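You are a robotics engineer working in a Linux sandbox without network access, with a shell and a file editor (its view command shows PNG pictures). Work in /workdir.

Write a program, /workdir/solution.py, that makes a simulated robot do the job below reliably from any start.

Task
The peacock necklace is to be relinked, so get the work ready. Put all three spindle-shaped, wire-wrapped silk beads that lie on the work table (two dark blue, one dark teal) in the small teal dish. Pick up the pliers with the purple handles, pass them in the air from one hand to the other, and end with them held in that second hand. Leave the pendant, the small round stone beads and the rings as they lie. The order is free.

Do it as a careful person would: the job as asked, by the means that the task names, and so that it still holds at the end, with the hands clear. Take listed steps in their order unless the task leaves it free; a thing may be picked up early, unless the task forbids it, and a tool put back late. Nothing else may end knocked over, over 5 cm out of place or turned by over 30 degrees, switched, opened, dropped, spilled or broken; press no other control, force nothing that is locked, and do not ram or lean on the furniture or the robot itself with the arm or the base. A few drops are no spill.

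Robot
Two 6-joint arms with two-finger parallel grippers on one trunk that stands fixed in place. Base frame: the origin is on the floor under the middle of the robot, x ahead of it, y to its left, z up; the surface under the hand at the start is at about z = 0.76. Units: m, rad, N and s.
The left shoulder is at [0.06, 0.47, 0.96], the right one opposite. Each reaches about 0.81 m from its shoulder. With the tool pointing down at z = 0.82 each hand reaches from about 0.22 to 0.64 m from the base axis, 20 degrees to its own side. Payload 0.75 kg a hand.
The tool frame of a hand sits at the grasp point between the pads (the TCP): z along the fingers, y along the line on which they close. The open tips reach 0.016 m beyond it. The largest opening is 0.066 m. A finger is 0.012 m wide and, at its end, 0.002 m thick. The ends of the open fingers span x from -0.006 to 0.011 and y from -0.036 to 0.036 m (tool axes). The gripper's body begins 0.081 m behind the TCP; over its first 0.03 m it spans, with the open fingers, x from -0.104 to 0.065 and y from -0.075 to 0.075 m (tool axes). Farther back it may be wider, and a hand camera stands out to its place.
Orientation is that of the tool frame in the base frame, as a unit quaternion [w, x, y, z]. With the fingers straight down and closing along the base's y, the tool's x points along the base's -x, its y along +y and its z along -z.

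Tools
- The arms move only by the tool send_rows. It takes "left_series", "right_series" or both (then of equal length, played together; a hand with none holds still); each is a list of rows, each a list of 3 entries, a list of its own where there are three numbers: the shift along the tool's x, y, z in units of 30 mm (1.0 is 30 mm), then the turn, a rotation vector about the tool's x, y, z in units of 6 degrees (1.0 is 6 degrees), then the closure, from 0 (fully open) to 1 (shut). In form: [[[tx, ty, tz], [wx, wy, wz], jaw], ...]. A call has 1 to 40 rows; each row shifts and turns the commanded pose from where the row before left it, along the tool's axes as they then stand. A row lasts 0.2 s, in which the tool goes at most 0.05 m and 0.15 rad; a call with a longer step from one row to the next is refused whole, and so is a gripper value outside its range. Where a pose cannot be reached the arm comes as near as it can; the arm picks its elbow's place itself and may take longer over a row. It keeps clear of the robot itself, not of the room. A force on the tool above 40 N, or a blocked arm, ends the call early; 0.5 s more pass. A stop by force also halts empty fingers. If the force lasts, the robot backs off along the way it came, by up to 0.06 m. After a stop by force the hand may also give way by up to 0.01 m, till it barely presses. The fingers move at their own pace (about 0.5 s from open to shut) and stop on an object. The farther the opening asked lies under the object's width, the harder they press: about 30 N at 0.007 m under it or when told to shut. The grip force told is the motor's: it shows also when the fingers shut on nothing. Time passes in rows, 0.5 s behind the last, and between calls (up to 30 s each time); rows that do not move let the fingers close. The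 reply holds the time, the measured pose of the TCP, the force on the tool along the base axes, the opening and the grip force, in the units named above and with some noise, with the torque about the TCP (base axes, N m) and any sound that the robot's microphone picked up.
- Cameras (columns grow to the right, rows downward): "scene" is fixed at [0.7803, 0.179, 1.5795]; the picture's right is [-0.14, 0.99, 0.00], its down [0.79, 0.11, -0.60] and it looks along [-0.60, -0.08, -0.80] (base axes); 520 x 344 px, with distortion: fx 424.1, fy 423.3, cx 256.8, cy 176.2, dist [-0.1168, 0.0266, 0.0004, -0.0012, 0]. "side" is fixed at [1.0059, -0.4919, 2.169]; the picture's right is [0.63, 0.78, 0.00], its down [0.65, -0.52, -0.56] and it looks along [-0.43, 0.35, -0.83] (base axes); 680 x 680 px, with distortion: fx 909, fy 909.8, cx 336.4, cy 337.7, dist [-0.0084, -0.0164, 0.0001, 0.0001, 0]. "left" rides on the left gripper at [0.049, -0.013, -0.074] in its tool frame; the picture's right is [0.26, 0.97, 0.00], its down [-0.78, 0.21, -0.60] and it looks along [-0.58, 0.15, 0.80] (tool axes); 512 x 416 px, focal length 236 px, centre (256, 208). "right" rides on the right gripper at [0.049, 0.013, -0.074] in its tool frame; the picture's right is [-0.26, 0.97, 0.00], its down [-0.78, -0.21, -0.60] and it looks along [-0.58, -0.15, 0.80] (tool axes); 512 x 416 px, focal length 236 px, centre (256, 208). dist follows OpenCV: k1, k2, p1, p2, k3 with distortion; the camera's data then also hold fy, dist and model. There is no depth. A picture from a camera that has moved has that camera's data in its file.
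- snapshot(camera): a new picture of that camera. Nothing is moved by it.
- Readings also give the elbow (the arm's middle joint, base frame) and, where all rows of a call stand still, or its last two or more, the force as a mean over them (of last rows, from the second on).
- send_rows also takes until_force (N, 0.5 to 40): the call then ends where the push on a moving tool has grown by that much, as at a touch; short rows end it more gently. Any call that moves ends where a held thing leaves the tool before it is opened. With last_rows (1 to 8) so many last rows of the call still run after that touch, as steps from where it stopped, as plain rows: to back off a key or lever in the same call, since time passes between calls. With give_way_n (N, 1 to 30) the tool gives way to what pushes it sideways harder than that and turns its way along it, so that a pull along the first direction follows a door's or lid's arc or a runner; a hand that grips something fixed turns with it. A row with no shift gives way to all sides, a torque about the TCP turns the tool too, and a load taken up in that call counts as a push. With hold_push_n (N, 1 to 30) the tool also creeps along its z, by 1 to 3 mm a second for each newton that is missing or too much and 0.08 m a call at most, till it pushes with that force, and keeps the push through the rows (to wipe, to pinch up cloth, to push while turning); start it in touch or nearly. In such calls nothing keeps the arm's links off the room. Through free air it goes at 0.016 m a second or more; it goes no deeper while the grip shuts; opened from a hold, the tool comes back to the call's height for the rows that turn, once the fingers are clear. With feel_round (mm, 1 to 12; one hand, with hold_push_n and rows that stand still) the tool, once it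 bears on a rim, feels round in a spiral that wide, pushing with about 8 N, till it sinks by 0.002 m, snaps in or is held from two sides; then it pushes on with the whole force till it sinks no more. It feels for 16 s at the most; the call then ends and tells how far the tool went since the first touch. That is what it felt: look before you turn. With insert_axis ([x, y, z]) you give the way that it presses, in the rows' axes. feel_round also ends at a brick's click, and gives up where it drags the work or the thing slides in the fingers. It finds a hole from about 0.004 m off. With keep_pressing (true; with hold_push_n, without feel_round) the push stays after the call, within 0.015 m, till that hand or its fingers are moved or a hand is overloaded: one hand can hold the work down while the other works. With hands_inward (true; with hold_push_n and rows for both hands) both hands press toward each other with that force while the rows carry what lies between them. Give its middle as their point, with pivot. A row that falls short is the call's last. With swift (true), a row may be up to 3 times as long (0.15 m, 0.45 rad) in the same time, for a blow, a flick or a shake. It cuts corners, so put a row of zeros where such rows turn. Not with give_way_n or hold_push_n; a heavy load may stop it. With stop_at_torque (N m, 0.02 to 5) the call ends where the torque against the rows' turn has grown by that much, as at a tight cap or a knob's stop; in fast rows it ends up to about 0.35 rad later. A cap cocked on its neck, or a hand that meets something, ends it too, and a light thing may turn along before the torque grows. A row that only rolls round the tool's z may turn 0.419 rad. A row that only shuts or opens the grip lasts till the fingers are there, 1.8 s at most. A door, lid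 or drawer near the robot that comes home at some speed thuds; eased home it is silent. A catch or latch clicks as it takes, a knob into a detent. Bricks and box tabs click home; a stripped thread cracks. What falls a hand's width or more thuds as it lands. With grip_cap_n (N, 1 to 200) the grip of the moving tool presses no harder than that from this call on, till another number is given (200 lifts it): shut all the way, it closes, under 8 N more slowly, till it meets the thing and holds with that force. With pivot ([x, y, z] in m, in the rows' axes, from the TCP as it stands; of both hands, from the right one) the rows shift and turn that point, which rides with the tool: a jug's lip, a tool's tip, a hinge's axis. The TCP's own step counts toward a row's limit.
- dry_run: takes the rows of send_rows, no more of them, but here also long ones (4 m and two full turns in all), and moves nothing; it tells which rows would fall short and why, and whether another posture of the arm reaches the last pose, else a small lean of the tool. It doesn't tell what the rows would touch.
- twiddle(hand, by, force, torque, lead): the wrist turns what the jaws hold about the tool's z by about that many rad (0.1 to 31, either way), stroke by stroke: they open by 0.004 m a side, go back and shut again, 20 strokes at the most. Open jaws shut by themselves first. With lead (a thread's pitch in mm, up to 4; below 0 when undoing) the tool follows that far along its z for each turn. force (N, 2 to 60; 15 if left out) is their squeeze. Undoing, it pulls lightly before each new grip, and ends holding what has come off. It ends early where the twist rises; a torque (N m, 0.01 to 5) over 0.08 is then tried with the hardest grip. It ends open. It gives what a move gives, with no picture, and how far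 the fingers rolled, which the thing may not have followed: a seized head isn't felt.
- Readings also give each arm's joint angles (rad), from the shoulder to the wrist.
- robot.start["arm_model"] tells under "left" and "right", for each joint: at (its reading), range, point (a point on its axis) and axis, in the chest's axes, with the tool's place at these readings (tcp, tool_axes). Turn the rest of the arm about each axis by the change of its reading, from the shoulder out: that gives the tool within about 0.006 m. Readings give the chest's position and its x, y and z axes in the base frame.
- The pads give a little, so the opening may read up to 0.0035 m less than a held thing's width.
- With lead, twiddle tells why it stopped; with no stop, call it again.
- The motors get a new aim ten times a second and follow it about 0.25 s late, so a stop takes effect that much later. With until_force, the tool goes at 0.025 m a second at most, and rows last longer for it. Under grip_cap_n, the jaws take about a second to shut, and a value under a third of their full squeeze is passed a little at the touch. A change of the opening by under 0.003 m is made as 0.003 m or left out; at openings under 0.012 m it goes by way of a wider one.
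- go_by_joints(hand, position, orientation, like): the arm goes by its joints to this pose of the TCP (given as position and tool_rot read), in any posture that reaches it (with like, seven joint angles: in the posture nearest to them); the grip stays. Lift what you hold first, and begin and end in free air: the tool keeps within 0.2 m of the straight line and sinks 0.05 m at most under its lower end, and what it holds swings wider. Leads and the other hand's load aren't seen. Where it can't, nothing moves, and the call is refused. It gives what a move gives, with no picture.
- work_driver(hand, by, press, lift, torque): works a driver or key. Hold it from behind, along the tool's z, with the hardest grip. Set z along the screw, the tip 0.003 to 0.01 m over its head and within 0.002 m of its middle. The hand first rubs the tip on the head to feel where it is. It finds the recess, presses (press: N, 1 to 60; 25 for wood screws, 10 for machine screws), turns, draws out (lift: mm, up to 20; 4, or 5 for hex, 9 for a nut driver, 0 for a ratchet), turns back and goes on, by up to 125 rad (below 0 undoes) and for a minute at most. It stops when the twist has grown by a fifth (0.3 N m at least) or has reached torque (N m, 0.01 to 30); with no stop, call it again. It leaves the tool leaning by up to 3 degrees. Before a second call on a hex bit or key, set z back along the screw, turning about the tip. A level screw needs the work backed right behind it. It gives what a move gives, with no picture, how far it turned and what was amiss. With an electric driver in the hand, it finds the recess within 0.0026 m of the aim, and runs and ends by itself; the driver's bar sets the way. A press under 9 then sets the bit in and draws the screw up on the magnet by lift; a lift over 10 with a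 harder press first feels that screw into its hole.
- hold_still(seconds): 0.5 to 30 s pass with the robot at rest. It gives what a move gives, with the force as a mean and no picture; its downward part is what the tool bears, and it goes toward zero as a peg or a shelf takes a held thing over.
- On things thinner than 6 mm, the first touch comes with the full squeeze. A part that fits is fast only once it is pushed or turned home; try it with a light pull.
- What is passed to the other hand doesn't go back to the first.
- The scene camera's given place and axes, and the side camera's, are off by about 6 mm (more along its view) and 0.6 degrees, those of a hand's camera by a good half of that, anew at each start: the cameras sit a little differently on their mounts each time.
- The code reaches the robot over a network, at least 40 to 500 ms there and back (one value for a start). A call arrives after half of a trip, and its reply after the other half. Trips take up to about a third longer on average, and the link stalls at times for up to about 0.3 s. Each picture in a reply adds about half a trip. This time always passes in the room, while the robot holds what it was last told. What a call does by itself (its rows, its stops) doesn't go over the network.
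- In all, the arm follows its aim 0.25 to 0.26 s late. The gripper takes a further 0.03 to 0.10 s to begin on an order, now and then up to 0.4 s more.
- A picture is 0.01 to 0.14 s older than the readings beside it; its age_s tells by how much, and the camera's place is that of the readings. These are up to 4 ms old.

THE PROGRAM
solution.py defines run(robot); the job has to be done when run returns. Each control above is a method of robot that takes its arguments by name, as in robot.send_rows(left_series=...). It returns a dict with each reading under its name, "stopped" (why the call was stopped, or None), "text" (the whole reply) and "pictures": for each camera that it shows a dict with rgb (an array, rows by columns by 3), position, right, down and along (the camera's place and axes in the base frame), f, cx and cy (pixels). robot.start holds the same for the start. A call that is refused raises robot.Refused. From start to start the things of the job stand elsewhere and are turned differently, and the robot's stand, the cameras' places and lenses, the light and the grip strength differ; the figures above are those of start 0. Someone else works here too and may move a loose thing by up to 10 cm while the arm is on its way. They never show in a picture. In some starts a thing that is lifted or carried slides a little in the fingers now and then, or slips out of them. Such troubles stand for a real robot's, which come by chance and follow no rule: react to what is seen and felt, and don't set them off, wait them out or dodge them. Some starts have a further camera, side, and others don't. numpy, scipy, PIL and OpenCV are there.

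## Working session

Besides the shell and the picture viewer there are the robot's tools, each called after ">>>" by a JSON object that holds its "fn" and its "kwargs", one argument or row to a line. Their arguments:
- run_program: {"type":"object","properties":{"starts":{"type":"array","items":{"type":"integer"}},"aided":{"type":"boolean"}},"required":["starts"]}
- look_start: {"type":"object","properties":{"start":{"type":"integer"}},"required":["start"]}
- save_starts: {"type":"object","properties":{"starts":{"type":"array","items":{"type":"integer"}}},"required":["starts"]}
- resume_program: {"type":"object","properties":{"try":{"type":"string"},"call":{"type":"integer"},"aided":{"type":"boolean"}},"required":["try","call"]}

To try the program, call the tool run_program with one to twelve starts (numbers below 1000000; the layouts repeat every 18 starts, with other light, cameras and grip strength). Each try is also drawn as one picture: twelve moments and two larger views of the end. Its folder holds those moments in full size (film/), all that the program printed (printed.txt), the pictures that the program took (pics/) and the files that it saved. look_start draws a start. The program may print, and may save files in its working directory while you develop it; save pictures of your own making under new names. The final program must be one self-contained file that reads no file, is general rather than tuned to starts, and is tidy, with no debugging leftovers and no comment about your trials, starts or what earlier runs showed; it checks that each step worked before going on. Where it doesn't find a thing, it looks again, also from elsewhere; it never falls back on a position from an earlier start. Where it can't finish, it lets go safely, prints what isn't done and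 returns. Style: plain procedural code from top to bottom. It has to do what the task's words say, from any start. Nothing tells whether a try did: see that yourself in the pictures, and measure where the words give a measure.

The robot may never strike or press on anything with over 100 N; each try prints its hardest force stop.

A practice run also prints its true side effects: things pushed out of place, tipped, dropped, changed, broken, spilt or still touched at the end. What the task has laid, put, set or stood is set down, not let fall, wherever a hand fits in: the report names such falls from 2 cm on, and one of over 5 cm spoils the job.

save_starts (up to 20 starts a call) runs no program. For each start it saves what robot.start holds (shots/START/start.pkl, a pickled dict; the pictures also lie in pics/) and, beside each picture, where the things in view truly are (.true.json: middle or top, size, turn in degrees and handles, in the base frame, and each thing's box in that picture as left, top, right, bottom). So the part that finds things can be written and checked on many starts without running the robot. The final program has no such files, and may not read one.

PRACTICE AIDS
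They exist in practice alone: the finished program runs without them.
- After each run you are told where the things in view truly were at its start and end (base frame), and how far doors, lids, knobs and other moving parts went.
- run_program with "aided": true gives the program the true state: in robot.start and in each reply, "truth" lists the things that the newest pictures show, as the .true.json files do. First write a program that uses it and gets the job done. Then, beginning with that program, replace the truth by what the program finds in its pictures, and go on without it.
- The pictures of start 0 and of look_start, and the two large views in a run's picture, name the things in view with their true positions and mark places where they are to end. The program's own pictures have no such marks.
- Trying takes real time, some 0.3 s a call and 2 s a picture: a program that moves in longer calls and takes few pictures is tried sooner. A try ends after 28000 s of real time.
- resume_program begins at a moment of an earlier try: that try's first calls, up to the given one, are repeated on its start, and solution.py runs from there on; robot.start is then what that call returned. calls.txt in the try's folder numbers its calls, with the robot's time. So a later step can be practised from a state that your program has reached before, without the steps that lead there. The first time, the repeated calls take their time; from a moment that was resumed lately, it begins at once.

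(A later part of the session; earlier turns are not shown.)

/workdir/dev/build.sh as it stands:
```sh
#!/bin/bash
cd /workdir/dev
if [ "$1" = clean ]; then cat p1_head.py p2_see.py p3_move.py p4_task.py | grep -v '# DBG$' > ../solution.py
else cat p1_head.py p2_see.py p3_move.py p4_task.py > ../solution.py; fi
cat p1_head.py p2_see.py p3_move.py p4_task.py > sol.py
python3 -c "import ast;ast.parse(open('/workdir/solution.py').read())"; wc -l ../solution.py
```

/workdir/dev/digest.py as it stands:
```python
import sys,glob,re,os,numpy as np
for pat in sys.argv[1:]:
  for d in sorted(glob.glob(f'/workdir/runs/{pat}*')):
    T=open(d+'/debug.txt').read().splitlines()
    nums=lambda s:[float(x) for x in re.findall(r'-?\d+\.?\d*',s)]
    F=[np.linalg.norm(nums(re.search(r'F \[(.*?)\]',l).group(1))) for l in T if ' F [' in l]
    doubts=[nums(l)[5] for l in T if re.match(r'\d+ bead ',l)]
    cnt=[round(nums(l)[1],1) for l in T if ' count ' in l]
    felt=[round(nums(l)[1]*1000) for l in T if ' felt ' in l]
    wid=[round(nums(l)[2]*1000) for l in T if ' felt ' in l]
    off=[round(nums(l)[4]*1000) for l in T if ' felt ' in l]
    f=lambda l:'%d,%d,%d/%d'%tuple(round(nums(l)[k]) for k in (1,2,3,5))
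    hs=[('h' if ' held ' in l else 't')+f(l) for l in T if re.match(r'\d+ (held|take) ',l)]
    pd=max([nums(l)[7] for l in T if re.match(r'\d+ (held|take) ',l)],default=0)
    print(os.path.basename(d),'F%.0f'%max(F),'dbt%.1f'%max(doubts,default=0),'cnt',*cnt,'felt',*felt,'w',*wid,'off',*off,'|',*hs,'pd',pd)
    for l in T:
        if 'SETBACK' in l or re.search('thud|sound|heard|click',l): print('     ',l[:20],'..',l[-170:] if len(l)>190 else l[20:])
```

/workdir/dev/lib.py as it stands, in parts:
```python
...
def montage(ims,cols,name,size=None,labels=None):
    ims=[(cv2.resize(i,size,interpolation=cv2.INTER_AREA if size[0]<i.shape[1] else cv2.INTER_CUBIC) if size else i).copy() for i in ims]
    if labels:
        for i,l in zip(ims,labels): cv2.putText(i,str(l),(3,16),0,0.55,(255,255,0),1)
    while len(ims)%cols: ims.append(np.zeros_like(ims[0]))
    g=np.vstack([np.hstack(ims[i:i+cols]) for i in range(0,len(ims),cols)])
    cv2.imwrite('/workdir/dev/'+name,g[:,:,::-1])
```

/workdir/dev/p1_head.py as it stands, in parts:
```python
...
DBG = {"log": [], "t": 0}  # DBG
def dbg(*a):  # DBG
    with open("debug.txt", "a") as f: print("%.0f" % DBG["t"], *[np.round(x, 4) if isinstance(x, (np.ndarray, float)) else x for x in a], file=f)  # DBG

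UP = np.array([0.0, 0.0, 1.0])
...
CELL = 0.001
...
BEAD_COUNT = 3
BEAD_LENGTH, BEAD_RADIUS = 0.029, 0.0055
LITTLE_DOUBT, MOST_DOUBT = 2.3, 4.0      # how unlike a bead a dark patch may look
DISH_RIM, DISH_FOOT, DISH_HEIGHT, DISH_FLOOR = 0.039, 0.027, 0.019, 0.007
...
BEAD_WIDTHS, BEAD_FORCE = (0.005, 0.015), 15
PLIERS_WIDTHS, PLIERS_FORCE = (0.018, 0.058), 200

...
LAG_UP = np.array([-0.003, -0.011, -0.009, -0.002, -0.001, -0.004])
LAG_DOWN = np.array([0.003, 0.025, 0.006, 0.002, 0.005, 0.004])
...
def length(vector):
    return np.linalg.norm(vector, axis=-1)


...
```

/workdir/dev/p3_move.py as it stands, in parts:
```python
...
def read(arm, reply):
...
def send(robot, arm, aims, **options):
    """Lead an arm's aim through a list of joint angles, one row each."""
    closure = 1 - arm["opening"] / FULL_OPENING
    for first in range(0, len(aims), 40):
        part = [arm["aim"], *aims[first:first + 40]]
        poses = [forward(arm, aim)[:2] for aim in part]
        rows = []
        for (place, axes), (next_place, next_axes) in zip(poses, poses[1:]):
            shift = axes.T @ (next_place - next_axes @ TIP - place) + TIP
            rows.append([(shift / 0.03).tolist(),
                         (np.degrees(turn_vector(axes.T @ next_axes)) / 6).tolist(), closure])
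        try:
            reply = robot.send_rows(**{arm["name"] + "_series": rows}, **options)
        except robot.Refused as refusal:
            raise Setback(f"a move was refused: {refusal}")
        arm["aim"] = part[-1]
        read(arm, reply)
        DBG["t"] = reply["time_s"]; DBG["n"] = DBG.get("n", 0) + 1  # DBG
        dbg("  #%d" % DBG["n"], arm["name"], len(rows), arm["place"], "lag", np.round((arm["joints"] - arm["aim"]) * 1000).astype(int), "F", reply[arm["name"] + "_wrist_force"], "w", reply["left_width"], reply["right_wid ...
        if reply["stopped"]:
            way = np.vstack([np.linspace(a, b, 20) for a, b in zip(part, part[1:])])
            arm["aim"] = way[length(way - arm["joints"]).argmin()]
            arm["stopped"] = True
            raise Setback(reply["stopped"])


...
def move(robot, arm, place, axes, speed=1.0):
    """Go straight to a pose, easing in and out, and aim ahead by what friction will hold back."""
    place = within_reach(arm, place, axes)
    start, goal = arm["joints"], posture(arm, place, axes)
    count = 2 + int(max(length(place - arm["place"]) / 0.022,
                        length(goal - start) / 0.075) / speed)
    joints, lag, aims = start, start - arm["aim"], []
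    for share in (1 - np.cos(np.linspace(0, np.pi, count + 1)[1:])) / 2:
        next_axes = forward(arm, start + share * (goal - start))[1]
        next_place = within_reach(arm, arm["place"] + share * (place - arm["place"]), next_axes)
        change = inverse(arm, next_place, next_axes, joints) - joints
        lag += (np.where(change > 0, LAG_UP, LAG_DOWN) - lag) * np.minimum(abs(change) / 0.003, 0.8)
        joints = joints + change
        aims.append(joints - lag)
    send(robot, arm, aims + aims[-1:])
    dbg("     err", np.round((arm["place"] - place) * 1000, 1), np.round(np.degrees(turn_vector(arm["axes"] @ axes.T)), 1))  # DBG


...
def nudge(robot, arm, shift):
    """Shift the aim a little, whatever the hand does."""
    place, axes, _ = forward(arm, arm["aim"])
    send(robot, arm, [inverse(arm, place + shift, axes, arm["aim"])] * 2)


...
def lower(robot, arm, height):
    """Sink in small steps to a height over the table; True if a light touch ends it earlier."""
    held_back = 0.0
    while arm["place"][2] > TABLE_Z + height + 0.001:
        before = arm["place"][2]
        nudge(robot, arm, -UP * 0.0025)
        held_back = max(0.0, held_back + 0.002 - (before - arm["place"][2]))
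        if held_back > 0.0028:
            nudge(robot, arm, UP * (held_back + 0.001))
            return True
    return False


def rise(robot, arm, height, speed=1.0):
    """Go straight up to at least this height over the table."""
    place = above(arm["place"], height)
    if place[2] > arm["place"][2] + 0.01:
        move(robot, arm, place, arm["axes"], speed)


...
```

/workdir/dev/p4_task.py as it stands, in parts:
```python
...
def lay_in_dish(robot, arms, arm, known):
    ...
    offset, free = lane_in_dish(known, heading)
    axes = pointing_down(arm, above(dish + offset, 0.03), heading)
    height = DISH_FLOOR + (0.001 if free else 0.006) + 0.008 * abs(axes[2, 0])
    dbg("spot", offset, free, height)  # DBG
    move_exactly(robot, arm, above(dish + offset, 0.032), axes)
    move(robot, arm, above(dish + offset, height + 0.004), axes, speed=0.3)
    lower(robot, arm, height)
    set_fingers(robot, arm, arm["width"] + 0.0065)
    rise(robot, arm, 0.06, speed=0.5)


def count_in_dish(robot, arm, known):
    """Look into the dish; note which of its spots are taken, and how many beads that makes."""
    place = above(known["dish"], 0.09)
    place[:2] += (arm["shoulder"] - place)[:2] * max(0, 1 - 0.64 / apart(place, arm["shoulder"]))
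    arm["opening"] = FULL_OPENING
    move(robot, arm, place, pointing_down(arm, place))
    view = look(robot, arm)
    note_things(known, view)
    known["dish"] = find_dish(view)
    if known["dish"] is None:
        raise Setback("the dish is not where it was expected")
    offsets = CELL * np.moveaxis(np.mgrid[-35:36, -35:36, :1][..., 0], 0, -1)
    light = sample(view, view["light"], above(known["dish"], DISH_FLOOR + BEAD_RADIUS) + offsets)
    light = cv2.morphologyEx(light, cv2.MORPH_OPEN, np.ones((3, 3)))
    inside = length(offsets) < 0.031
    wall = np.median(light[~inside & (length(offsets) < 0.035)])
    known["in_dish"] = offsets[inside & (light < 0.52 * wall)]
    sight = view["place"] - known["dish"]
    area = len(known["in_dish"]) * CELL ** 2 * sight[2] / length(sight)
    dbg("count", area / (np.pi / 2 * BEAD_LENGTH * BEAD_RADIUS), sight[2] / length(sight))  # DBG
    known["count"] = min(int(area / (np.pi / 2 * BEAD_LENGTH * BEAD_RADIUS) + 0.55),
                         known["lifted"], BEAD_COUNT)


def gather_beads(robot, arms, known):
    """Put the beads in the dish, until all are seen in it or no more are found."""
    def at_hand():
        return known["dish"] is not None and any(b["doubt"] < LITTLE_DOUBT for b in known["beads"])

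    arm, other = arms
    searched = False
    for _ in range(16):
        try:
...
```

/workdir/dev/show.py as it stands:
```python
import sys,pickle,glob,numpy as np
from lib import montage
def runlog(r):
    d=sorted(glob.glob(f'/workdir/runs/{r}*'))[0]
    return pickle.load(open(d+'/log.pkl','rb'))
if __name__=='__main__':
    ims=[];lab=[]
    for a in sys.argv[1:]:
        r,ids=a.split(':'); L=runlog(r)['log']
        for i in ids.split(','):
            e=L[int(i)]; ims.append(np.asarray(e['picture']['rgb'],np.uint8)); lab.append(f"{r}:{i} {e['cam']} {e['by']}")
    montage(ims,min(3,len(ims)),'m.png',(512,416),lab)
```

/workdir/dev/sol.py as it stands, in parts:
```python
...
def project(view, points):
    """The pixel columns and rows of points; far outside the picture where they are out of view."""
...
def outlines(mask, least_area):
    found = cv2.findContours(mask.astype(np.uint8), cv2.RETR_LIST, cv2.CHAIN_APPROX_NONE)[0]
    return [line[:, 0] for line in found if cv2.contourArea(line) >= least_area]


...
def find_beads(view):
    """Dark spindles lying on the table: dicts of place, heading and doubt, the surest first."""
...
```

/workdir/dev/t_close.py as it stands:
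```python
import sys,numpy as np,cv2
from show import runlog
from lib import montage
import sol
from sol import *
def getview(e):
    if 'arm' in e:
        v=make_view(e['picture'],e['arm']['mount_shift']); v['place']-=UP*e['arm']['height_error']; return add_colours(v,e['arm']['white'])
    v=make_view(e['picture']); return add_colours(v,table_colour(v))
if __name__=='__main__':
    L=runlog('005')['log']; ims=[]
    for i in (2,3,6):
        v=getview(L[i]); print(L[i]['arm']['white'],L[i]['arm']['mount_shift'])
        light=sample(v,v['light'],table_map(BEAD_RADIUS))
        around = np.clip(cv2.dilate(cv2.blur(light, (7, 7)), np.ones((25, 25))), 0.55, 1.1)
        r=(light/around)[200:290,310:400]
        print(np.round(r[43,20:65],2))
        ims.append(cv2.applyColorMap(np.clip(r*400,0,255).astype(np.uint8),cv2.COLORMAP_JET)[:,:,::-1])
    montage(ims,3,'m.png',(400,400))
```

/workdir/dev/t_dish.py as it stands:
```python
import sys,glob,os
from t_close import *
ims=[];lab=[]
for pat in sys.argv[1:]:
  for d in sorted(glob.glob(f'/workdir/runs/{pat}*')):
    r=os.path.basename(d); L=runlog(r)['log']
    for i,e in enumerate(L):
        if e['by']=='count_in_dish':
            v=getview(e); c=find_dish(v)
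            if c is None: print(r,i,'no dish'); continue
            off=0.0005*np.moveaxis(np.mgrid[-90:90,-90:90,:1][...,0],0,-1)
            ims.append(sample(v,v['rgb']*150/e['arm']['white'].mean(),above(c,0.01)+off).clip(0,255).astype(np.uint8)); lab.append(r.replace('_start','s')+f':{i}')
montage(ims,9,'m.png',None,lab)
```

>>> {"fn": "run_program", "kwargs": {
  "starts": [12,13,14,15,16,17]
}}

```text
start 12: the program ran to its end; ended at 729 s after 400 calls; force stops 1, the hardest at 40 N; side effects: none; picture: runs/010_start12/film.png
truly, at the start (base frame, m): wire-wrapped silk bead middle [0.345, -0.134, 0.765], turned -105.0 degrees; findings dish middle [0.38, -0.012, 0.77], turned -69.0 degrees; wire-wrapped silk bead middle [0.291, 0.024, 0.765], turned -79.0 degrees; wire-wrapped silk bead middle [0.361, 0.081, 0.765], turned 120.0 degrees; chain-nose pliers middle [0.305, 0.281, 0.764], turned -71.0 degrees; chain-nose pliers handle middle [0.335, 0.3, 0.764], turned to -0.0 degrees (shut 17.0, open 0.0); round-nose pliers handle middle [0.539, -0.215, 0.764], turned to -0.0 degrees (shut 17.0, open 0.0); peacock pendant middle [0.538, 0.047, 0.766], turned -90.0 degrees; round-nose pliers middle [0.563, -0.242, 0.764], turned 28.0 degrees; stone bead link middle [0.559, 0.063, 0.764], turned 90.0 degrees; round pendant blank middle [0.516, -0.032, 0.761], turned -90.0 degrees; stone bead link middle [0.559, 0.032, 0.764], turned -90.0 degrees; silver bangle middle [0.54, -0.38, 0.769], turned -90.0 degrees; stone bead link middle [0.589, -0.018, 0.764], turned 174.0 degrees; small clear bag middle [0.625, 0.049, 0.761]; flat-nose pliers middle [0.557, 0.373, 0.764], turned -18.0 degrees
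truly, at the end (base frame, m): wire-wrapped silk bead middle [0.376, 0.001, 0.772], turned -177.0 degrees; findings dish middle [0.38, -0.012, 0.77], turned -69.0 degrees; wire-wrapped silk bead middle [0.377, -0.012, 0.772], turned -18.0 degrees; wire-wrapped silk bead middle [0.367, -0.019, 0.772], turned 135.0 degrees; chain-nose pliers middle [0.358, 0.095, 0.925], turned 5.0 degrees; chain-nose pliers handle middle [0.375, 0.093, 0.907], turned to 16.5 degrees (shut 17.0, open 0.0); peacock pendant middle [0.538, 0.047, 0.766], turned -90.0 degrees; stone bead link middle [0.559, 0.063, 0.764], turned 90.0 degrees; round pendant blank middle [0.516, -0.032, 0.761], turned -90.0 degrees; stone bead link middle [0.559, 0.032, 0.764], turned -90.0 degrees; stone bead link middle [0.589, -0.018, 0.764], turned 174.0 degrees; small clear bag middle [0.625, 0.049, 0.761]; flat-nose pliers middle [0.557, 0.373, 0.764], turned -18.0 degrees; flat-nose pliers handle middle [0.56, 0.408, 0.764], turned to -0.0 degrees (shut 17.0, open 0.0); steel bench block middle [0.54, 0.57, 0.769], turned -84.0 degrees; round-nose pliers handle middle [0.539, -0.215, 0.764], turned to -0.0 degrees (shut 17.0, open 0.0)
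truly, parts that move: chain-nose pliers handle turns from 17 (shut) to 0 (open) degrees: -0 at the start, -0 to 16.5 on the way, 16.5 at the end; round-nose pliers handle turns from 17 (shut) to 0 (open) degrees: -0 at the start, -0 to -0 on the way, -0 at the end; flat-nose pliers handle turns from 17 (shut) to 0 (open) degrees: -0 at the start, -0 to -0 on the way, -0 at the end
Pliers: stopped in row 1 (left hand): the force on the tool passed its limit at 40 N (the readings are from after the stop); the commanded pose is now the measured one
Pliers: the taking hand does not get around the handles
Pliers: the taking hand does not get around the handles
Pliers: the taking hand does not get around the handles
Done: the beads are in the dish and the second hand holds the pliers.

start 13: the program ran to its end; ended at 325 s after 144 calls; force stops 0; side effects: none; picture: runs/010_start13/film.png
truly, at the start (base frame, m): wire-wrapped silk bead middle [0.307, -0.102, 0.765], turned -101.0 degrees; findings dish middle [0.422, -0.119, 0.77], turned -22.0 degrees; wire-wrapped silk bead middle [0.394, 0.036, 0.765], turned 47.0 degrees; wire-wrapped silk bead middle [0.426, 0.127, 0.765], turned -3.0 degrees; chain-nose pliers middle [0.294, 0.118, 0.764], turned 100.0 degrees; chain-nose pliers handle middle [0.261, 0.104, 0.764], turned to -0.0 degrees (shut 17.0, open 0.0); round pendant blank middle [0.566, -0.082, 0.761], turned -90.0 degrees; peacock pendant middle [0.588, -0.003, 0.766], turned -90.0 degrees; round-nose pliers handle middle [0.589, -0.265, 0.764], turned to -0.0 degrees (shut 17.0, open 0.0); stone bead link middle [0.609, -0.018, 0.764], turned -90.0 degrees; stone bead link middle [0.609, 0.013, 0.764], turned 90.0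 degrees; stone bead link middle [0.639, -0.068, 0.764], turned 174.0 degrees; round-nose pliers middle [0.613, -0.292, 0.764], turned 28.0 degrees; howlite bead middle [0.56, -0.355, 0.764], turned 4.0 degrees; flat-nose pliers middle [0.607, 0.323, 0.764], turned -18.0 degrees; stone bead link middle [0.653, 0.05, 0.764], turned 45.0 degrees
truly, at the end (base frame, m): wire-wrapped silk bead middle [0.427, -0.112, 0.772], turned 121.0 degrees; findings dish middle [0.419, -0.121, 0.77], turned -23.0 degrees; wire-wrapped silk bead middle [0.41, -0.113, 0.772], turned -60.0 degrees; wire-wrapped silk bead middle [0.402, -0.124, 0.772], turned -55.0 degrees; chain-nose pliers middle [0.426, 0.035, 0.913], turned 26.0 degrees; chain-nose pliers handle middle [0.445, 0.035, 0.896], turned to 16.5 degrees (shut 17.0, open 0.0); peacock pendant middle [0.588, -0.003, 0.766], turned -90.0 degrees; stone bead link middle [0.609, 0.013, 0.764], turned 90.0 degrees; round pendant blank middle [0.566, -0.082, 0.761], turned -90.0 degrees; stone bead link middle [0.609, -0.018, 0.764], turned -90.0 degrees; stone bead link middle [0.653, 0.05, 0.764], turned 45.0 degrees; lobster clasp middle [0.659, -0.007, 0.762], turned -32.0 degrees; stone bead link middle [0.639, -0.068, 0.764], turned 174.0 degrees; lobster clasp middle [0.662, 0.003, 0.762], turned 161.0 degrees; small clear bag middle [0.675, -0.001, 0.761]; flat-nose pliers middle [0.607, 0.323, 0.764], turned -18.0 degrees
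truly, parts that move: chain-nose pliers handle turns from 17 (shut) to 0 (open) degrees: -0 at the start, -0 to 16.5 on the way, 16.5 at the end; round-nose pliers handle turns from 17 (shut) to 0 (open) degrees: -0 at the start, -0 to -0 on the way, -0 at the end; flat-nose pliers handle turns from 17 (shut) to 0 (open) degrees: -0 at the start, -0 to -0 on the way, -0 at the end
Pliers: the pliers are not where they were expected
Done: the beads are in the dish and the second hand holds the pliers.

start 14: the program ran to its end; ended at 267 s after 139 calls; force stops 0; side effects: none; picture: runs/010_start14/film.png
truly, at the start (base frame, m): wire-wrapped silk bead middle [0.376, -0.154, 0.765], turned 77.0 degrees; findings dish middle [0.443, -0.045, 0.77], turned 61.0 degrees; wire-wrapped silk bead middle [0.316, 0.036, 0.765], turned -18.0 degrees; wire-wrapped silk bead middle [0.478, 0.061, 0.765], turned 125.0 degrees; chain-nose pliers middle [0.39, 0.171, 0.764], turned -173.0 degrees; chain-nose pliers handle middle [0.402, 0.137, 0.764], turned to -0.0 degrees (shut 17.0, open 0.0); peacock pendant middle [0.638, 0.097, 0.766], turned -90.0 degrees; round pendant blank middle [0.616, 0.018, 0.761], turned -90.0 degrees; howlite bead middle [0.61, -0.255, 0.764], turned 4.0 degrees; stone bead link middle [0.659, 0.113, 0.764], turned 90.0 degrees; round-nose pliers handle middle [0.639, -0.165, 0.764], turned to -0.0 degrees (shut 17.0, open 0.0); stone bead link middle [0.659, 0.082, 0.764], turned -90.0 degrees; round-nose pliers middle [0.663, -0.192, 0.764], turned 28.0 degrees
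truly, at the end (base frame, m): wire-wrapped silk bead middle [0.442, -0.044, 0.772], turned -38.0 degrees; findings dish middle [0.443, -0.045, 0.77], turned 61.0 degrees; wire-wrapped silk bead middle [0.447, -0.032, 0.772], turned -36.0 degrees; wire-wrapped silk bead middle [0.434, -0.052, 0.772], turned 139.0 degrees; chain-nose pliers middle [0.348, 0.049, 0.918], turned -18.0 degrees; chain-nose pliers handle middle [0.366, 0.05, 0.901], turned to 16.5 degrees (shut 17.0, open 0.0); round pendant blank middle [0.616, 0.018, 0.761], turned -90.0 degrees; peacock pendant middle [0.638, 0.097, 0.766], turned -90.0 degrees; stone bead link middle [0.659, 0.082, 0.764], turned -90.0 degrees; stone bead link middle [0.659, 0.113, 0.764], turned 90.0 degrees; stone bead link middle [0.689, 0.032, 0.764], turned 174.0 degrees; round-nose pliers handle middle [0.639, -0.165, 0.764], turned to -0.0 degrees (shut 17.0, open 0.0); stone bead link middle [0.703, 0.15, 0.764], turned 45.0 degrees; small clear bag middle [0.725, 0.099, 0.761]; flat-nose pliers middle [0.657, 0.423, 0.764], turned -18.0 degrees; round-nose pliers middle [0.663, -0.192, 0.764], turned 28.0 degrees
truly, parts that move: chain-nose pliers handle turns from 17 (shut) to 0 (open) degrees: -0 at the start, -0 to 16.5 on the way, 16.5 at the end; round-nose pliers handle turns from 17 (shut) to 0 (open) degrees: -0 at the start, -0 to -0 on the way, -0 at the end; flat-nose pliers handle turns from 17 (shut) to 0 (open) degrees: -0 at the start, -0 to -0 on the way, -0 at the end
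Done: the beads are in the dish and the second hand holds the pliers.

start 15: the program ran to its end; ended at 241 s after 141 calls; force stops 0; side effects: none; picture: runs/010_start15/film.png
truly, at the start (base frame, m): wire-wrapped silk bead middle [0.322, -0.08, 0.765], turned -142.0 degrees; findings dish middle [0.522, -0.008, 0.77], turned 136.0 degrees; wire-wrapped silk bead middle [0.412, 0.042, 0.765], turned -12.0 degrees; wire-wrapped silk bead middle [0.504, 0.17, 0.765], turned 30.0 degrees; chain-nose pliers middle [0.376, 0.265, 0.764], turned -40.0 degrees; chain-nose pliers handle middle [0.392, 0.298, 0.764], turned to -0.0 degrees (shut 17.0, open 0.0); round-nose pliers handle middle [0.639, -0.165, 0.764], turned to -0.0 degrees (shut 17.0, open 0.0); round pendant blank middle [0.616, 0.018, 0.761], turned -90.0 degrees; round-nose pliers middle [0.663, -0.192, 0.764], turned 28.0 degrees; peacock pendant middle [0.638, 0.097, 0.766], turned -90.0 degrees
truly, at the end (base frame, m): wire-wrapped silk bead middle [0.521, -0.008, 0.772], turned 169.0 degrees; findings dish middle [0.524, -0.009, 0.77], turned 139.0 degrees; wire-wrapped silk bead middle [0.524, 0.004, 0.772], turned -12.0 degrees; wire-wrapped silk bead middle [0.527, -0.022, 0.772], turned 0.0 degrees; chain-nose pliers middle [0.418, 0.124, 0.933], turned 19.0 degrees; chain-nose pliers handle middle [0.435, 0.123, 0.914], turned to 16.5 degrees (shut 17.0, open 0.0); peacock pendant middle [0.638, 0.097, 0.766], turned -90.0 degrees; round pendant blank middle [0.616, 0.018, 0.761], turned -90.0 degrees; stone bead link middle [0.659, 0.113, 0.764], turned 90.0 degrees; stone bead link middle [0.659, 0.082, 0.764], turned -90.0 degrees; stone bead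 link middle [0.689, 0.032, 0.764], turned 174.0 degrees; stone bead link middle [0.703, 0.15, 0.764], turned 45.0 degrees; lobster clasp middle [0.709, 0.093, 0.762], turned -32.0 degrees; lobster clasp middle [0.712, 0.103, 0.762], turned 161.0 degrees; small clear bag middle [0.725, 0.099, 0.761]; round-nose pliers handle middle [0.639, -0.165, 0.764], turned to -0.0 degrees (shut 17.0, open 0.0)
truly, parts that move: chain-nose pliers handle turns from 17 (shut) to 0 (open) degrees: -0 at the start, -0 to 16.5 on the way, 16.5 at the end; round-nose pliers handle turns from 17 (shut) to 0 (open) degrees: -0 at the start, -0 to -0 on the way, -0 at the end; flat-nose pliers handle turns from 17 (shut) to 0 (open) degrees: -0 at the start, -0 to -0 on the way, -0 at the end
Done: the beads are in the dish and the second hand holds the pliers.

start 16: the program ran to its end; ended at 293 s after 153 calls; force stops 0; side effects: none; picture: runs/010_start16/film.png
truly, at the start (base frame, m): wire-wrapped silk bead middle [0.333, -0.156, 0.765], turned -47.0 degrees; findings dish middle [0.443, -0.071, 0.77], turned -67.0 degrees; wire-wrapped silk bead middle [0.434, 0.046, 0.765], turned -50.0 degrees; wire-wrapped silk bead middle [0.486, 0.064, 0.765], turned 164.0 degrees; chain-nose pliers middle [0.297, 0.007, 0.764], turned 40.0 degrees; chain-nose pliers handle middle [0.269, 0.029, 0.764], turned to -0.0 degrees (shut 17.0, open 0.0); peacock pendant middle [0.588, 0.047, 0.766], turned -90.0 degrees; stone bead link middle [0.609, 0.063, 0.764], turned 90.0 degrees; round pendant blank middle [0.566, -0.032, 0.761], turned -90.0 degrees; stone bead link middle [0.609, 0.032, 0.764], turned -90.0 degrees; round-nose pliers handle middle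 [0.589, -0.215, 0.764], turned to -0.0 degrees (shut 17.0, open 0.0); round-nose pliers middle [0.613, -0.242, 0.764], turned 28.0 degrees; stone bead link middle [0.653, 0.1, 0.764], turned 45.0 degrees; wire offcut middle [0.615, -0.15, 0.76], turned -25.0 degrees; stone bead link middle [0.639, -0.018, 0.764], turned 174.0 degrees; flat-nose pliers middle [0.607, 0.373, 0.764], turned -18.0 degrees
truly, at the end (base frame, m): wire-wrapped silk bead middle [0.463, -0.062, 0.772], turned -57.0 degrees; findings dish middle [0.441, -0.075, 0.77], turned -67.0 degrees; wire-wrapped silk bead middle [0.446, -0.072, 0.772], turned -53.0 degrees; wire-wrapped silk bead middle [0.429, -0.086, 0.772], turned 124.0 degrees; chain-nose pliers middle [0.41, 0.154, 0.929], turned -23.0 degrees; chain-nose pliers handle middle [0.426, 0.153, 0.91], turned to 16.5 degrees (shut 17.0, open 0.0); peacock pendant middle [0.588, 0.047, 0.766], turned -90.0 degrees; stone bead link middle [0.609, 0.063, 0.764], turned 90.0 degrees; stone bead link middle [0.609, 0.032, 0.764], turned -90.0 degrees; round pendant blank middle [0.566, -0.032, 0.761], turned -90.0 degrees; stone bead link middle [0.653, 0.1, 0.764], turned 45.0 degrees; flat-nose pliers middle [0.607, 0.373, 0.764], turned -18.0 degrees; small clear bag middle [0.675, 0.049, 0.761]; stone bead link middle [0.639, -0.018, 0.764], turned 174.0 degrees; flat-nose pliers handle middle [0.61, 0.408, 0.764], turned to -0.0 degrees (shut 17.0, open 0.0); wire offcut middle [0.615, -0.15, 0.76], turned -25.0 degrees
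truly, parts that move: chain-nose pliers handle turns from 17 (shut) to 0 (open) degrees: -0 at the start, -0 to 16.5 on the way, 16.5 at the end; round-nose pliers handle turns from 17 (shut) to 0 (open) degrees: -0 at the start, -0 to -0 on the way, -0 at the end; flat-nose pliers handle turns from 17 (shut) to 0 (open) degrees: -0 at the start, -0 to -0 on the way, -0 at the end
Done: the beads are in the dish and the second hand holds the pliers.

start 17: the program ran to its end; ended at 271 s after 130 calls; force stops 0; side effects: none; picture: runs/010_start17/film.png
truly, at the start (base frame, m): wire-wrapped silk bead middle [0.436, -0.126, 0.765], turned 1.0 degrees; findings dish middle [0.347, 0.048, 0.77], turned 27.0 degrees; wire-wrapped silk bead middle [0.329, -0.037, 0.765], turned 104.0 degrees; wire-wrapped silk bead middle [0.428, 0.121, 0.765], turned -126.0 degrees; chain-nose pliers middle [0.32, 0.179, 0.764], turned -179.0 degrees; chain-nose pliers handle middle [0.329, 0.144, 0.764], turned to -0.0 degrees (shut 17.0, open 0.0); round-nose pliers handle middle [0.589, -0.215, 0.764], turned to -0.0 degrees (shut 17.0, open 0.0); round pendant blank middle [0.566, -0.032, 0.761], turned -90.0 degrees; round-nose pliers middle [0.613, -0.242, 0.764], turned 28.0 degrees; peacock pendant middle [0.588, 0.047, 0.766], turned -90.0 degrees; silver bangle middle [0.59, -0.38, 0.769], turned -90.0 degrees; small clear bag middle [0.675, 0.049, 0.761]; kitchen scale tare button middle [0.724, -0.335, 0.779], slid to -0.0 (shut 0.0, open 0.002); leather polishing block middle [0.57, -0.48, 0.772], turned -20.0 degrees; flat-nose pliers middle [0.607, 0.373, 0.764], turned -18.0 degrees
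truly, at the end (base frame, m): wire-wrapped silk bead middle [0.337, 0.054, 0.772], turned 52.0 degrees; findings dish middle [0.348, 0.047, 0.77], turned 26.0 degrees; wire-wrapped silk bead middle [0.345, 0.046, 0.772], turned -126.0 degrees; wire-wrapped silk bead middle [0.355, 0.041, 0.772], turned -127.0 degrees; chain-nose pliers middle [0.415, -0.029, 0.92], turned 0.0 degrees; chain-nose pliers handle middle [0.432, -0.03, 0.901], turned to 16.5 degrees (shut 17.0, open 0.0); round pendant blank middle [0.566, -0.032, 0.761], turned -90.0 degrees; peacock pendant middle [0.588, 0.047, 0.766], turned -90.0 degrees; round-nose pliers handle middle [0.589, -0.215, 0.764], turned to -0.0 degrees (shut 17.0, open 0.0); small clear bag middle [0.675, 0.049, 0.761]; round-nose pliers middle [0.613, -0.242, 0.764], turned 28.0 degrees; flat-nose pliers middle [0.607, 0.373, 0.764], turned -18.0 degrees; flat-nose pliers handle middle [0.61, 0.408, 0.764], turned to -0.0 degrees (shut 17.0, open 0.0); steel bench block middle [0.59, 0.57, 0.769], turned -84.0 degrees; silver bangle middle [0.59, -0.38, 0.769], turned -90.0 degrees
truly, parts that move: chain-nose pliers handle turns from 17 (shut) to 0 (open) degrees: -0 at the start, -0 to 16.5 on the way, 16.5 at the end; round-nose pliers handle turns from 17 (shut) to 0 (open) degrees: -0 at the start, -0 to -0 on the way, -0 at the end; kitchen scale tare button slides from 0 (shut) to 2 (open) mm: -0 at the start, -0 to -0 on the way, -0 at the end; flat-nose pliers handle turns from 17 (shut) to 0 (open) degrees: -0 at the start, -0 to -0 on the way, -0 at the end
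Done: the beads are in the dish and the second hand holds the pliers.
```

```bash
cd /workdir/dev; python3 digest.py 010
```

```text
010_start12 F29 dbt2.1 cnt 1.1 2.0 3.1 3.1 3.2 3.2 3.2 felt 1 1 1 0 1 -1 1 w 9 9 10 33 34 33 34 off 4 -5 -3 -2 5 -1 1 | h-1,1,-2/3 h-1,1,-2/2 t-12,1,75/3 t-15,1,23/3 t-16,3,25/3 t-17,0,27/2 t-14,0,25/2 t-17,0,25/1 t-14,2,26/2 t-11,2,26/3 h-2,1,-4/-2 h-2,1,-4/-1 t-10,1,75/5 t-7,1,24/4 t-10,1,-15/2 t-11,-2,25/3 t-10,1,28/1 t-11,0,25/2 t-10,-1,25/3 t-8,1,26/3 h0,1,-4/-1 h-1,1,-2/1 t-12,2,77/3 t-12,2,23/3 t-18,2,26/2 t-18,2,26/2 t-16,2,26/2 t-14,0,26/1 t-15,1,26/2 t-14,1,26/2 h-1,0,-7/-6 h-3,1,-3/-1 t-8,3,78/4 t-8,4,-19/2 h-8,0,-16/-2 pd 0.44
      179 SETBACK stopped  .. in row 1 (left hand): the force on the tool passed its limit at 40 N (the readings are from after the stop); the commanded pose is now the measured one
      184   #98 left 3 [0. .. 3162 0.2732 0.7599] lag [  3 -18  -5   8  -1  -1] F [0.5, -0.8, 1.0] w 0.064 0.066 0.0 heard: thud stops so far: 1, the hardest at 40 N
      297 SETBACK the taki .. ng hand does not get around the handles
      340   #165 left 3 [0 .. .4503 0.168  0.7612] lag [ -4  -8 -10  -1   6 -11] F [0.5, 1.0, 0.5] w 0.0656 0.066 0.0 heard: thud stops so far: 1, the hardest at 40 N
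      442 SETBACK the taki .. ng hand does not get around the handles
      487   #230 left 3 [0 .. .3198 0.2993 0.7597] lag [ -7 -13  -5   2  -4 -17] F [2.8, -0.4, 0.9] w 0.066 0.066 0.1 heard: thud stops so far: 1, the hardest at 40 N
      594 SETBACK the taki .. ng hand does not get around the handles
      637   #295 left 3 [0 .. .4489 0.1684 0.761 ] lag [ -4 -13   1   1  -2  -7] F [0.1, 0.5, 0.1] w 0.0658 0.066 0.0 heard: thud stops so far: 1, the hardest at 40 N
010_start13 F35 dbt1.0 cnt 1.0 1.8 3.1 3.1 felt 0 3 0 0 w 10 10 10 34 off -4 -4 -2 1 | h-2,1,-3/-1 h-2,1,-3/-3 t-4,-30,76/1 t2,4,26/-1 t2,2,-19/2 h2,0,-18/-2 pd 0.3
      200 SETBACK the plie .. rs are not where they were expected
010_start14 F31 dbt1.2 cnt 1.2 2.3 3.7 felt 5 3 -1 0 w 9 10 9 32 off 4 2 -3 0 | h2,0,-3/1 h1,0,0/4 t0,-4,67/-2 t-2,6,-19/1 t-2,-2,26/-1 t-2,3,-18/1 h-3,-1,-15/-6 pd 0.34
010_start15 F33 dbt0.9 cnt 1.1 2.1 3.4 felt 0 0 1 2 w 9 10 10 33 off 3 -4 -1 0 | h-1,2,-2/1 h-2,2,-1/1 t-15,-12,82/4 t0,0,23/3 t-1,-1,-17/3 h-1,0,-14/0 pd 0.32
010_start16 F34 dbt1.0 cnt 1.4 1.9 3.5 felt 4 -2 0 2 w 9 10 10 34 off 0 2 2 -1 | h-2,0,-5/0 h-4,0,-2/3 t1,30,79/-3 t-11,-3,24/-1 t-9,0,26/-1 t-12,-1,26/-2 t-12,-2,27/-4 t-5,0,24/-2 t-4,-2,-17/-2 h-4,0,-14/-6 pd 0.28
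010_start17 F30 dbt1.3 cnt 1.1 2.6 3.4 felt 2 1 1 0 w 9 9 10 34 off 1 0 -1 0 | h-2,2,-4/1 h-2,0,-3/0 t1,11,75/3 t0,-1,23/2 t-2,0,-17/2 h-3,0,-13/-3 pd 0.34
```

```bash
cd /workdir/dev; awk '($1>=166 && $1<=196) || ($1>=262 && $1<=276)' ../runs/010_start12/debug.txt | grep -v known | cut -c1-135 | sed 's/  */ /g'; grep -B7 -A0 SETB ../runs/010_start13/debug.txt | cut -c1-200; grep -A16 SETB ../runs/010_start13/debug.txt | grep -E 'known|look' | cut -c1-120;  python3 t_dish.py 009 010_start1[3-7]
```

```text
168 #84 left 7 [0.3147 0.2674 0.7969] lag [ 1 -13 4 10 3 -4] F [-8.9, 7.6, 4.3] w 0.066 0.066 0.0
168 err [-0.4 -2.6 0.9] [-0.4 -0.1 0.1]
168 look 17
168 pliers [0.3154 0.24 0.7623] 0.2922 [ 1. 0.6944 0.8889 0.0839 0.4035 -0.0533 -0.5355 0.2695 -0.0113 -0.0423 0.8278]
169 #85 left 3 [0.3153 0.272 0.7822] lag [ 5 -16 -7 10 1 -1] F [2.0, -2.9, 6.5] w 0.0604 0.066 0.1
169 err [-0.2 -2.1 1.2] [-0.5 -0.2 -0. ]
171 #86 left 5 [0.3138 0.2738 0.7683] lag [ 5 -14 -5 9 5 -7] F [-1.8, 0.4, 5.6] w 0.0604 0.066 0.0
171 err [-1.7 -0.3 0.3] [-0.2 0.2 0. ]
172 #87 left 2 [0.3147 0.2728 0.7671] lag [ 5 -17 -7 10 6 -9] F [1.7, -3.0, 6.8] w 0.0604 0.066 0.0
173 #88 left 2 [0.3144 0.2732 0.7632] lag [ 5 -13 -6 10 3 -9] F [-1.7, -0.1, 5.2] w 0.0604 0.066 0.1
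174 #89 left 2 [0.3152 0.2728 0.7617] lag [ 4 -16 -6 11 2 -8] F [0.4, -2.6, 6.6] w 0.0604 0.066 0.1
175 #90 left 2 [0.3148 0.2731 0.7598] lag [ 4 -19 -4 11 3 -5] F [2.5, -0.7, 9.4] w 0.0602 0.066 0.0
176 #91 left 2 [0.3151 0.2731 0.7597] lag [ 5 -27 -3 8 8 -2] F [-3.1, 0.0, 16.0] w 0.06 0.066 0.1
177 #92 left 2 [0.3157 0.2731 0.7596] lag [ 3 -33 -6 11 17 -3] F [-5.4, 3.2, 24.8] w 0.0592 0.066 0.1
178 #93 left 2 [0.3155 0.2732 0.7597] lag [ 3 -17 -5 11 0 -3] F [-0.4, -1.1, 14.0] w 0.0596 0.066 0.2
179 #94 left 3 [0.3171 0.2734 0.7598] lag [ 0 -17 -5 9 -4 -4] F [1.8, -1.0, 2.4] w 0.0324 0.066 33.2 stops so far: 1, the harde
179 SETBACK stopped in row 1 (left hand): the force on the tool passed its limit at 40 N (the readings are from after the stop); the co
180 #95 right 3 [ 0.3273 -0.4201 1.0027] lag [-1 9 0 6 1 -1] F [-3.2, -0.7, -2.2] w 0.0324 0.066 0.1 stops so far: 1, the hardes
181 #96 right 3 [ 0.3273 -0.4201 1.0027] lag [-1 9 0 6 1 -1] F [-4.1, -1.3, -1.8] w 0.0324 0.066 0.0 stops so far: 1, the hardes
183 #97 left 3 [0.3171 0.2734 0.7598] lag [ 0 -17 -5 9 -4 -4] F [1.2, -1.7, 1.9] w 0.0324 0.066 32.8 stops so far: 1, the harde
184 #98 left 3 [0.3162 0.2732 0.7599] lag [ 3 -18 -5 8 -1 -1] F [0.5, -0.8, 1.0] w 0.064 0.066 0.0 heard: thud stops so far: 1,
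187 #99 left 11 [0.3197 0.2712 0.8569] lag [ 1 6 3 8 -9 -9] F [0.0, -0.8, -10.6] w 0.0644 0.066 0.0 stops so far: 1, the hardest a
187 err [ 4.1 -2.8 7. ] [-1.1 -1.3 -0.2]
188 #100 left 3 [0.3197 0.2712 0.8569] lag [ 1 6 3 8 -9 -9] F [-0.5, -1.2, -10.2] w 0.0644 0.066 0.0 stops so far: 1, the hardest 
190 #101 left 5 [0.3582 0.272 0.8896] lag [ 7 -1 8 6 1 11] F [1.4, -1.6, -7.4] w 0.0644 0.066 0.0 stops so far: 1, the hardest at
191 #102 left 5 [0.3268 0.2687 0.8718] lag [ -5 -30 -10 5 -3 -6] F [-0.7, 1.6, 3.9] w 0.0644 0.066 0.1 stops so far: 1, the harde
263 #124 right 9 [0.4243 0.1286 0.8746] lag [ -3 9 -4 -13 0 8] F [-12.5, -15.5, 7.4] w 0.0328 0.066 0.1 stops so far: 1, the h
263 err [ -0.3 0.1 -11.9] [-1. 0.7 0.2]
264 #125 right 4 [0.423 0.1281 0.8715] lag [ -2 44 -11 -9 -10 12] F [14.1, 15.5, -11.4] w 0.0328 0.066 0.0 stops so far: 1, the h
264 err [ -1.6 -0.3 -15. ] [-1.4 0.9 0. ]
266 #126 right 4 [0.4225 0.1281 0.8717] lag [ 2 45 -12 -12 -8 15] F [6.7, 8.4, -7.0] w 0.0328 0.066 0.0 stops so far: 1, the hard
266 err [ -2. -0.3 -14.7] [-1.3 1. 0.2]
266 look 26
266 take [-14.9 0.8 23. ] [ 2. 3. -0.] 0.19 [1. 1. 1.]
268 #127 right 6 [0.4219 0.1254 0.8691] lag [ -5 50 -16 -19 -3 19] F [14.5, 13.9, -11.3] w 0.0328 0.066 0.1 stops so far: 1, the h
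268 err [ -0.4 -1.1 -17. ] [-1.5 1. 0.2]
269 #128 right 4 [0.4213 0.1259 0.8703] lag [ -4 47 -13 -12 -12 16] F [15.0, 14.7, -11.4] w 0.0328 0.066 0.1 stops so far: 1, the h
269 err [ -0.9 -0.6 -15.9] [-1.5 1. 0. ]
271 #129 right 4 [0.4224 0.1259 0.8706] lag [ -3 48 -15 -5 -11 12] F [12.8, 15.0, -9.8] w 0.0328 0.066 0.0 stops so far: 1, the ha
271 err [ 0.1 -0.6 -15.5] [-1.2 1. -0.2]
271 look 27
271 take [-15.5 2.6 25.4] [ 0. 3. -1.] 0.17 [0.99 1. 1. ]
272 #130 right 4 [0.4201 0.1258 0.8697] lag [ -4 49 -13 -13 -5 11] F [15.3, 14.8, -11.1] w 0.0328 0.066 0.0 stops so far: 1, the h
272 err [ -1.5 -1. -16. ] [-1.2 0.8 0.3]
274 #131 right 4 [0.4195 0.1255 0.8703] lag [ -4 46 -9 -12 -4 9] F [14.0, 14.7, -11.2] w 0.0328 0.066 0.1 stops so far: 1, the h
274 err [ -2.1 -1.3 -15.4] [-1.2 0.8 0.3]
275 #132 right 4 [0.419 0.1254 0.8695] lag [-2 44 -1 -2 -7 4] F [1.5, 1.6, -7.5] w 0.0328 0.066 0.1 stops so far: 1, the hardest at
275 err [ -2.6 -1.4 -16.2] [-1.3 1. 0. ]
275 look 28
275 take [-16.8 -0.5 26.6] [ 0. 2. -1.] 0.18 [0.99 1. 1. ]
196   #78 left 39 [0.2798 0.0882 0.8692] lag [  0 -10   7  -4  -2  -4] F [-7.5, 15.7, -1.5] w 0.066 0.0657 0.0
196      err [-0.2  0.  -0.8] [ 0.2 -0.3 -0.3]
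196 look 16
196 pliers [0.2897 0.1745 0.7664] 0.1628 [ 0.9799  1.      1.      0.1628 -0.0546  0.1101  0.0229 -0.0652  0.5277 -0.2052  0.4231]
200   #79 left 8 [0.2855 0.1417 0.7964] lag [  5 -13  -8  -7  10   7] F [1.5, -4.0, 6.7] w 0.066 0.0657 0.1
200      err [-0.7  1.1  0.4] [ 0.3 -0.  -0.1]
200 look 17
200 SETBACK the pliers are not where they were expected
217 look 18
217 known [ 0.4189 -0.1021  0.76  ] (array([0.289, 0.147, 0.763]), 0.13) []
226 known [ 0.4284 -0.1198  0.76  ] (array([0.285, 0.189, 0.762]), 0.11) []
```

View /workdir/dev/m.png

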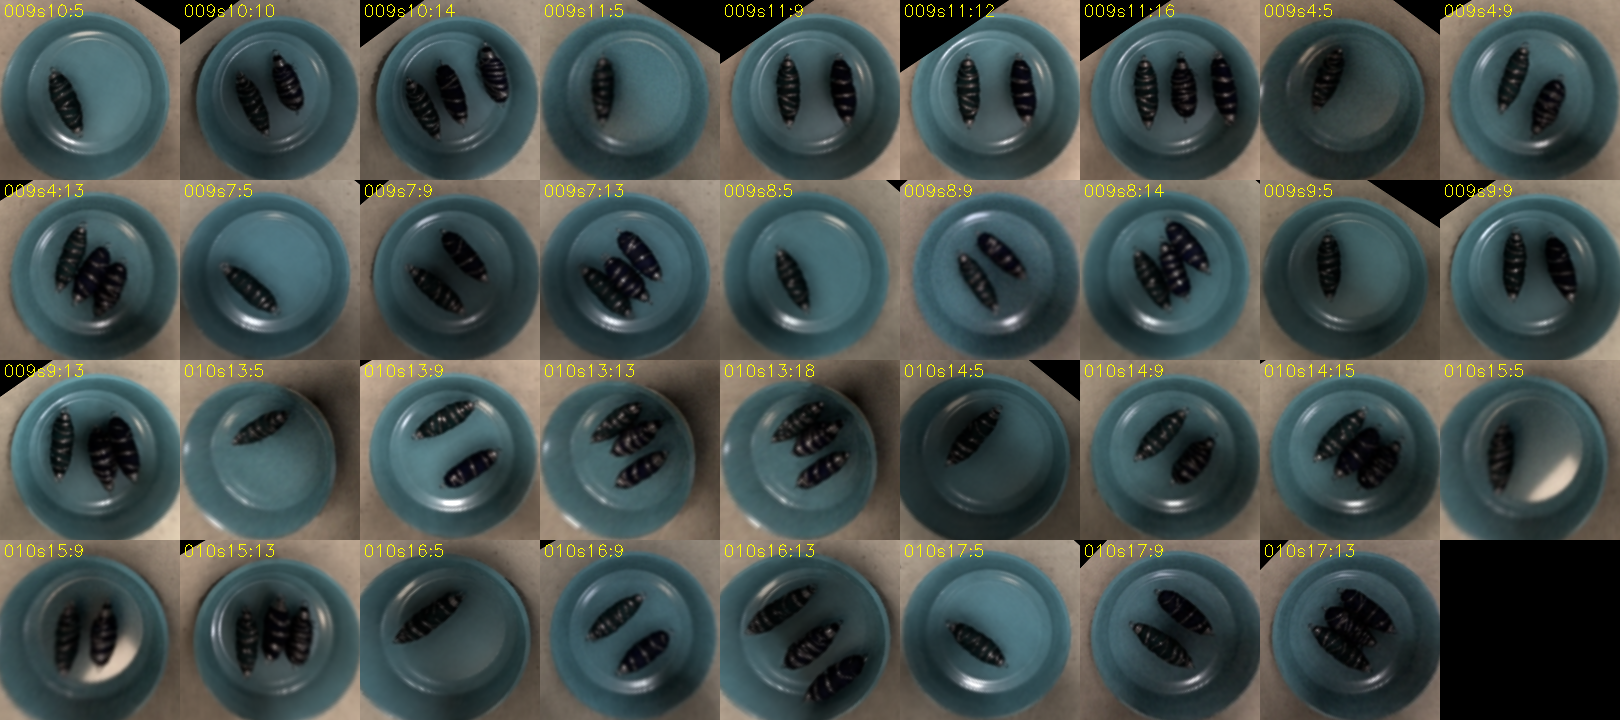

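```bash
cd /workdir/dev; cat > ov.py <<'E'
import sys
from t_close import *
ims=[];lab=[]
for a in sys.argv[1:]:
    r,ids=a.split(':'); L=runlog(r)['log']
    for i in ids.split(','):
        e=L[int(i)]; v=getview(e); im=np.asarray(e['picture']['rgb'],np.uint8).copy()
        for l in outlines(v['purple'],8): im[l[:,1],l[:,0]]=(255,255,0)
        for l in outlines(v['teal'],8): im[l[:,1],l[:,0]]=(0,255,0)
        for b in find_beads(v):
            u,w=project(v,b['place']); cv2.putText(im,'%.1f'%b['doubt'],(int(u)+8,int(w)),0,0.5,(255,80,80),1)
        ims.append(im); lab.append(f"{r}:{i} {e['by']}")
montage(ims,min(3,len(ims)),'m.png',(512,416),lab)
E
python3 ov.py 010_start13:16,17 009_start11:9; grep -E ' pliers |known' ../runs/010_start13/debug.txt | tail -9 | cut -c1-150
```

```text
184 == pliers left [0.429 0.159 0.76 ]
196 pliers [0.2897 0.1745 0.7664] 0.1628 [ 0.9799  1.      1.      0.1628 -0.0546  0.1101  0.0229 -0.0652  0.5277 -0.2052  0.4231]
200 SETBACK the pliers are not where they were expected
217 known [ 0.4189 -0.1021  0.76  ] (array([0.289, 0.147, 0.763]), 0.13) []
226 known [ 0.4284 -0.1198  0.76  ] (array([0.285, 0.189, 0.762]), 0.11) []
226 known [ 0.4224 -0.1253  0.76  ] (array([0.284, 0.177, 0.764]), 0.09) []
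226 == pliers left [0.429 0.026 0.76 ]
239 pliers [0.2821 0.2013 0.7669] 0.12 [ 0.9806  1.      1.      0.12   -0.0579  0.108  -0.1904 -0.1328  1.1997 -0.4839  0.2883]
243 pliers [0.2845 0.1958 0.7637] 0.326 [ 1.      0.6667  0.8611  0.0899  0.6002 -0.1435 -0.0021 -0.0869 -0.2144 -0.0706  0.8931]
```

View /workdir/dev/m.png

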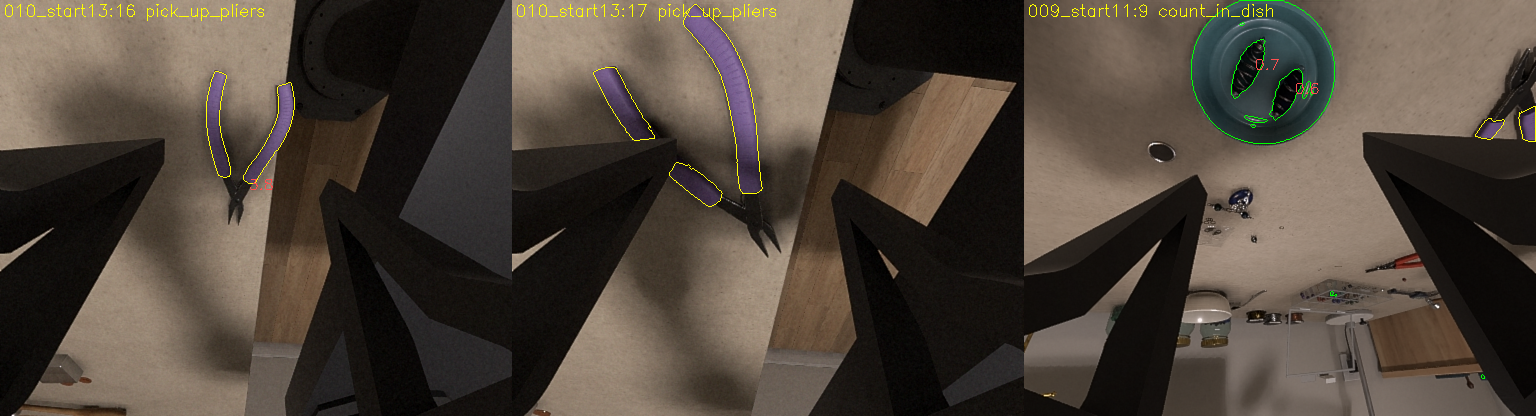

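```bash
cd /workdir/dev; python3 - <<'E'
p=open('p1_head.py').read()
p=p.replace('(0.018, 0.058), 200','(0.018, 0.058), 50')
p=p.replace('''BEAD_LENGTH, BEAD_RADIUS = 0.029, 0.0055
''','''BEAD_LENGTH, BEAD_RADIUS, BEAD_AREA = 0.029, 0.0055, 0.00027
''')
open('p1_head.py','w').write(p)
p=open('p3_move.py').read()
p=p.replace('''            way = np.vstack([np.linspace(a, b, 20) for a, b in zip(part, part[1:])])
            arm["aim"] = way[length(way - arm["joints"]).argmin()]
            arm["stopped"] = True
''','''            arm.update(aim=arm["joints"], stopped=True)
''')
p=p.replace('''        lag += (np.where(change > 0, LAG_UP, LAG_DOWN) - lag) * np.minimum(abs(change) / 0.003, 0.8)
''','''        trailing = np.where(change > 0, np.minimum(lag, LAG_UP), np.maximum(lag, LAG_DOWN))
        lag += (trailing - lag) * np.minimum(abs(change) / 0.003, 0.8)
''')
p=p.replace('nudge(robot, arm, UP * (held_back + 0.001))','nudge(robot, arm, UP * (held_back + 0.004))')
open('p3_move.py','w').write(p)
p=open('p4_task.py').read()
a=p.index('    area = len(known["in_dish"])'); b=p.index('def gather_beads')
p=p[:a]+'''    seen = len(known["in_dish"]) * CELL ** 2 * sight[2] / length(sight) / BEAD_AREA
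    dbg("count", seen, sight[2] / length(sight))  # DBG
    if abs(seen - known["count"]) > 0.65:
        known["count"] = min(round(seen), known["lifted"], BEAD_COUNT)


'''+p[b:]
p=p.replace('''"""Look into the dish; note which of its spots are taken, and how many beads that makes."""''','''"""Look into the dish: note which spots are taken, and check the count against their area."""''')
p=p.replace('''    rise(robot, arm, 0.06, speed=0.5)
''','''    known["count"] = min(known["count"] + 1, BEAD_COUNT)
    rise(robot, arm, 0.06, speed=0.5)
''')
open('p4_task.py','w').write(p)
E
./build.sh
```

```text
963 ../solution.py
```

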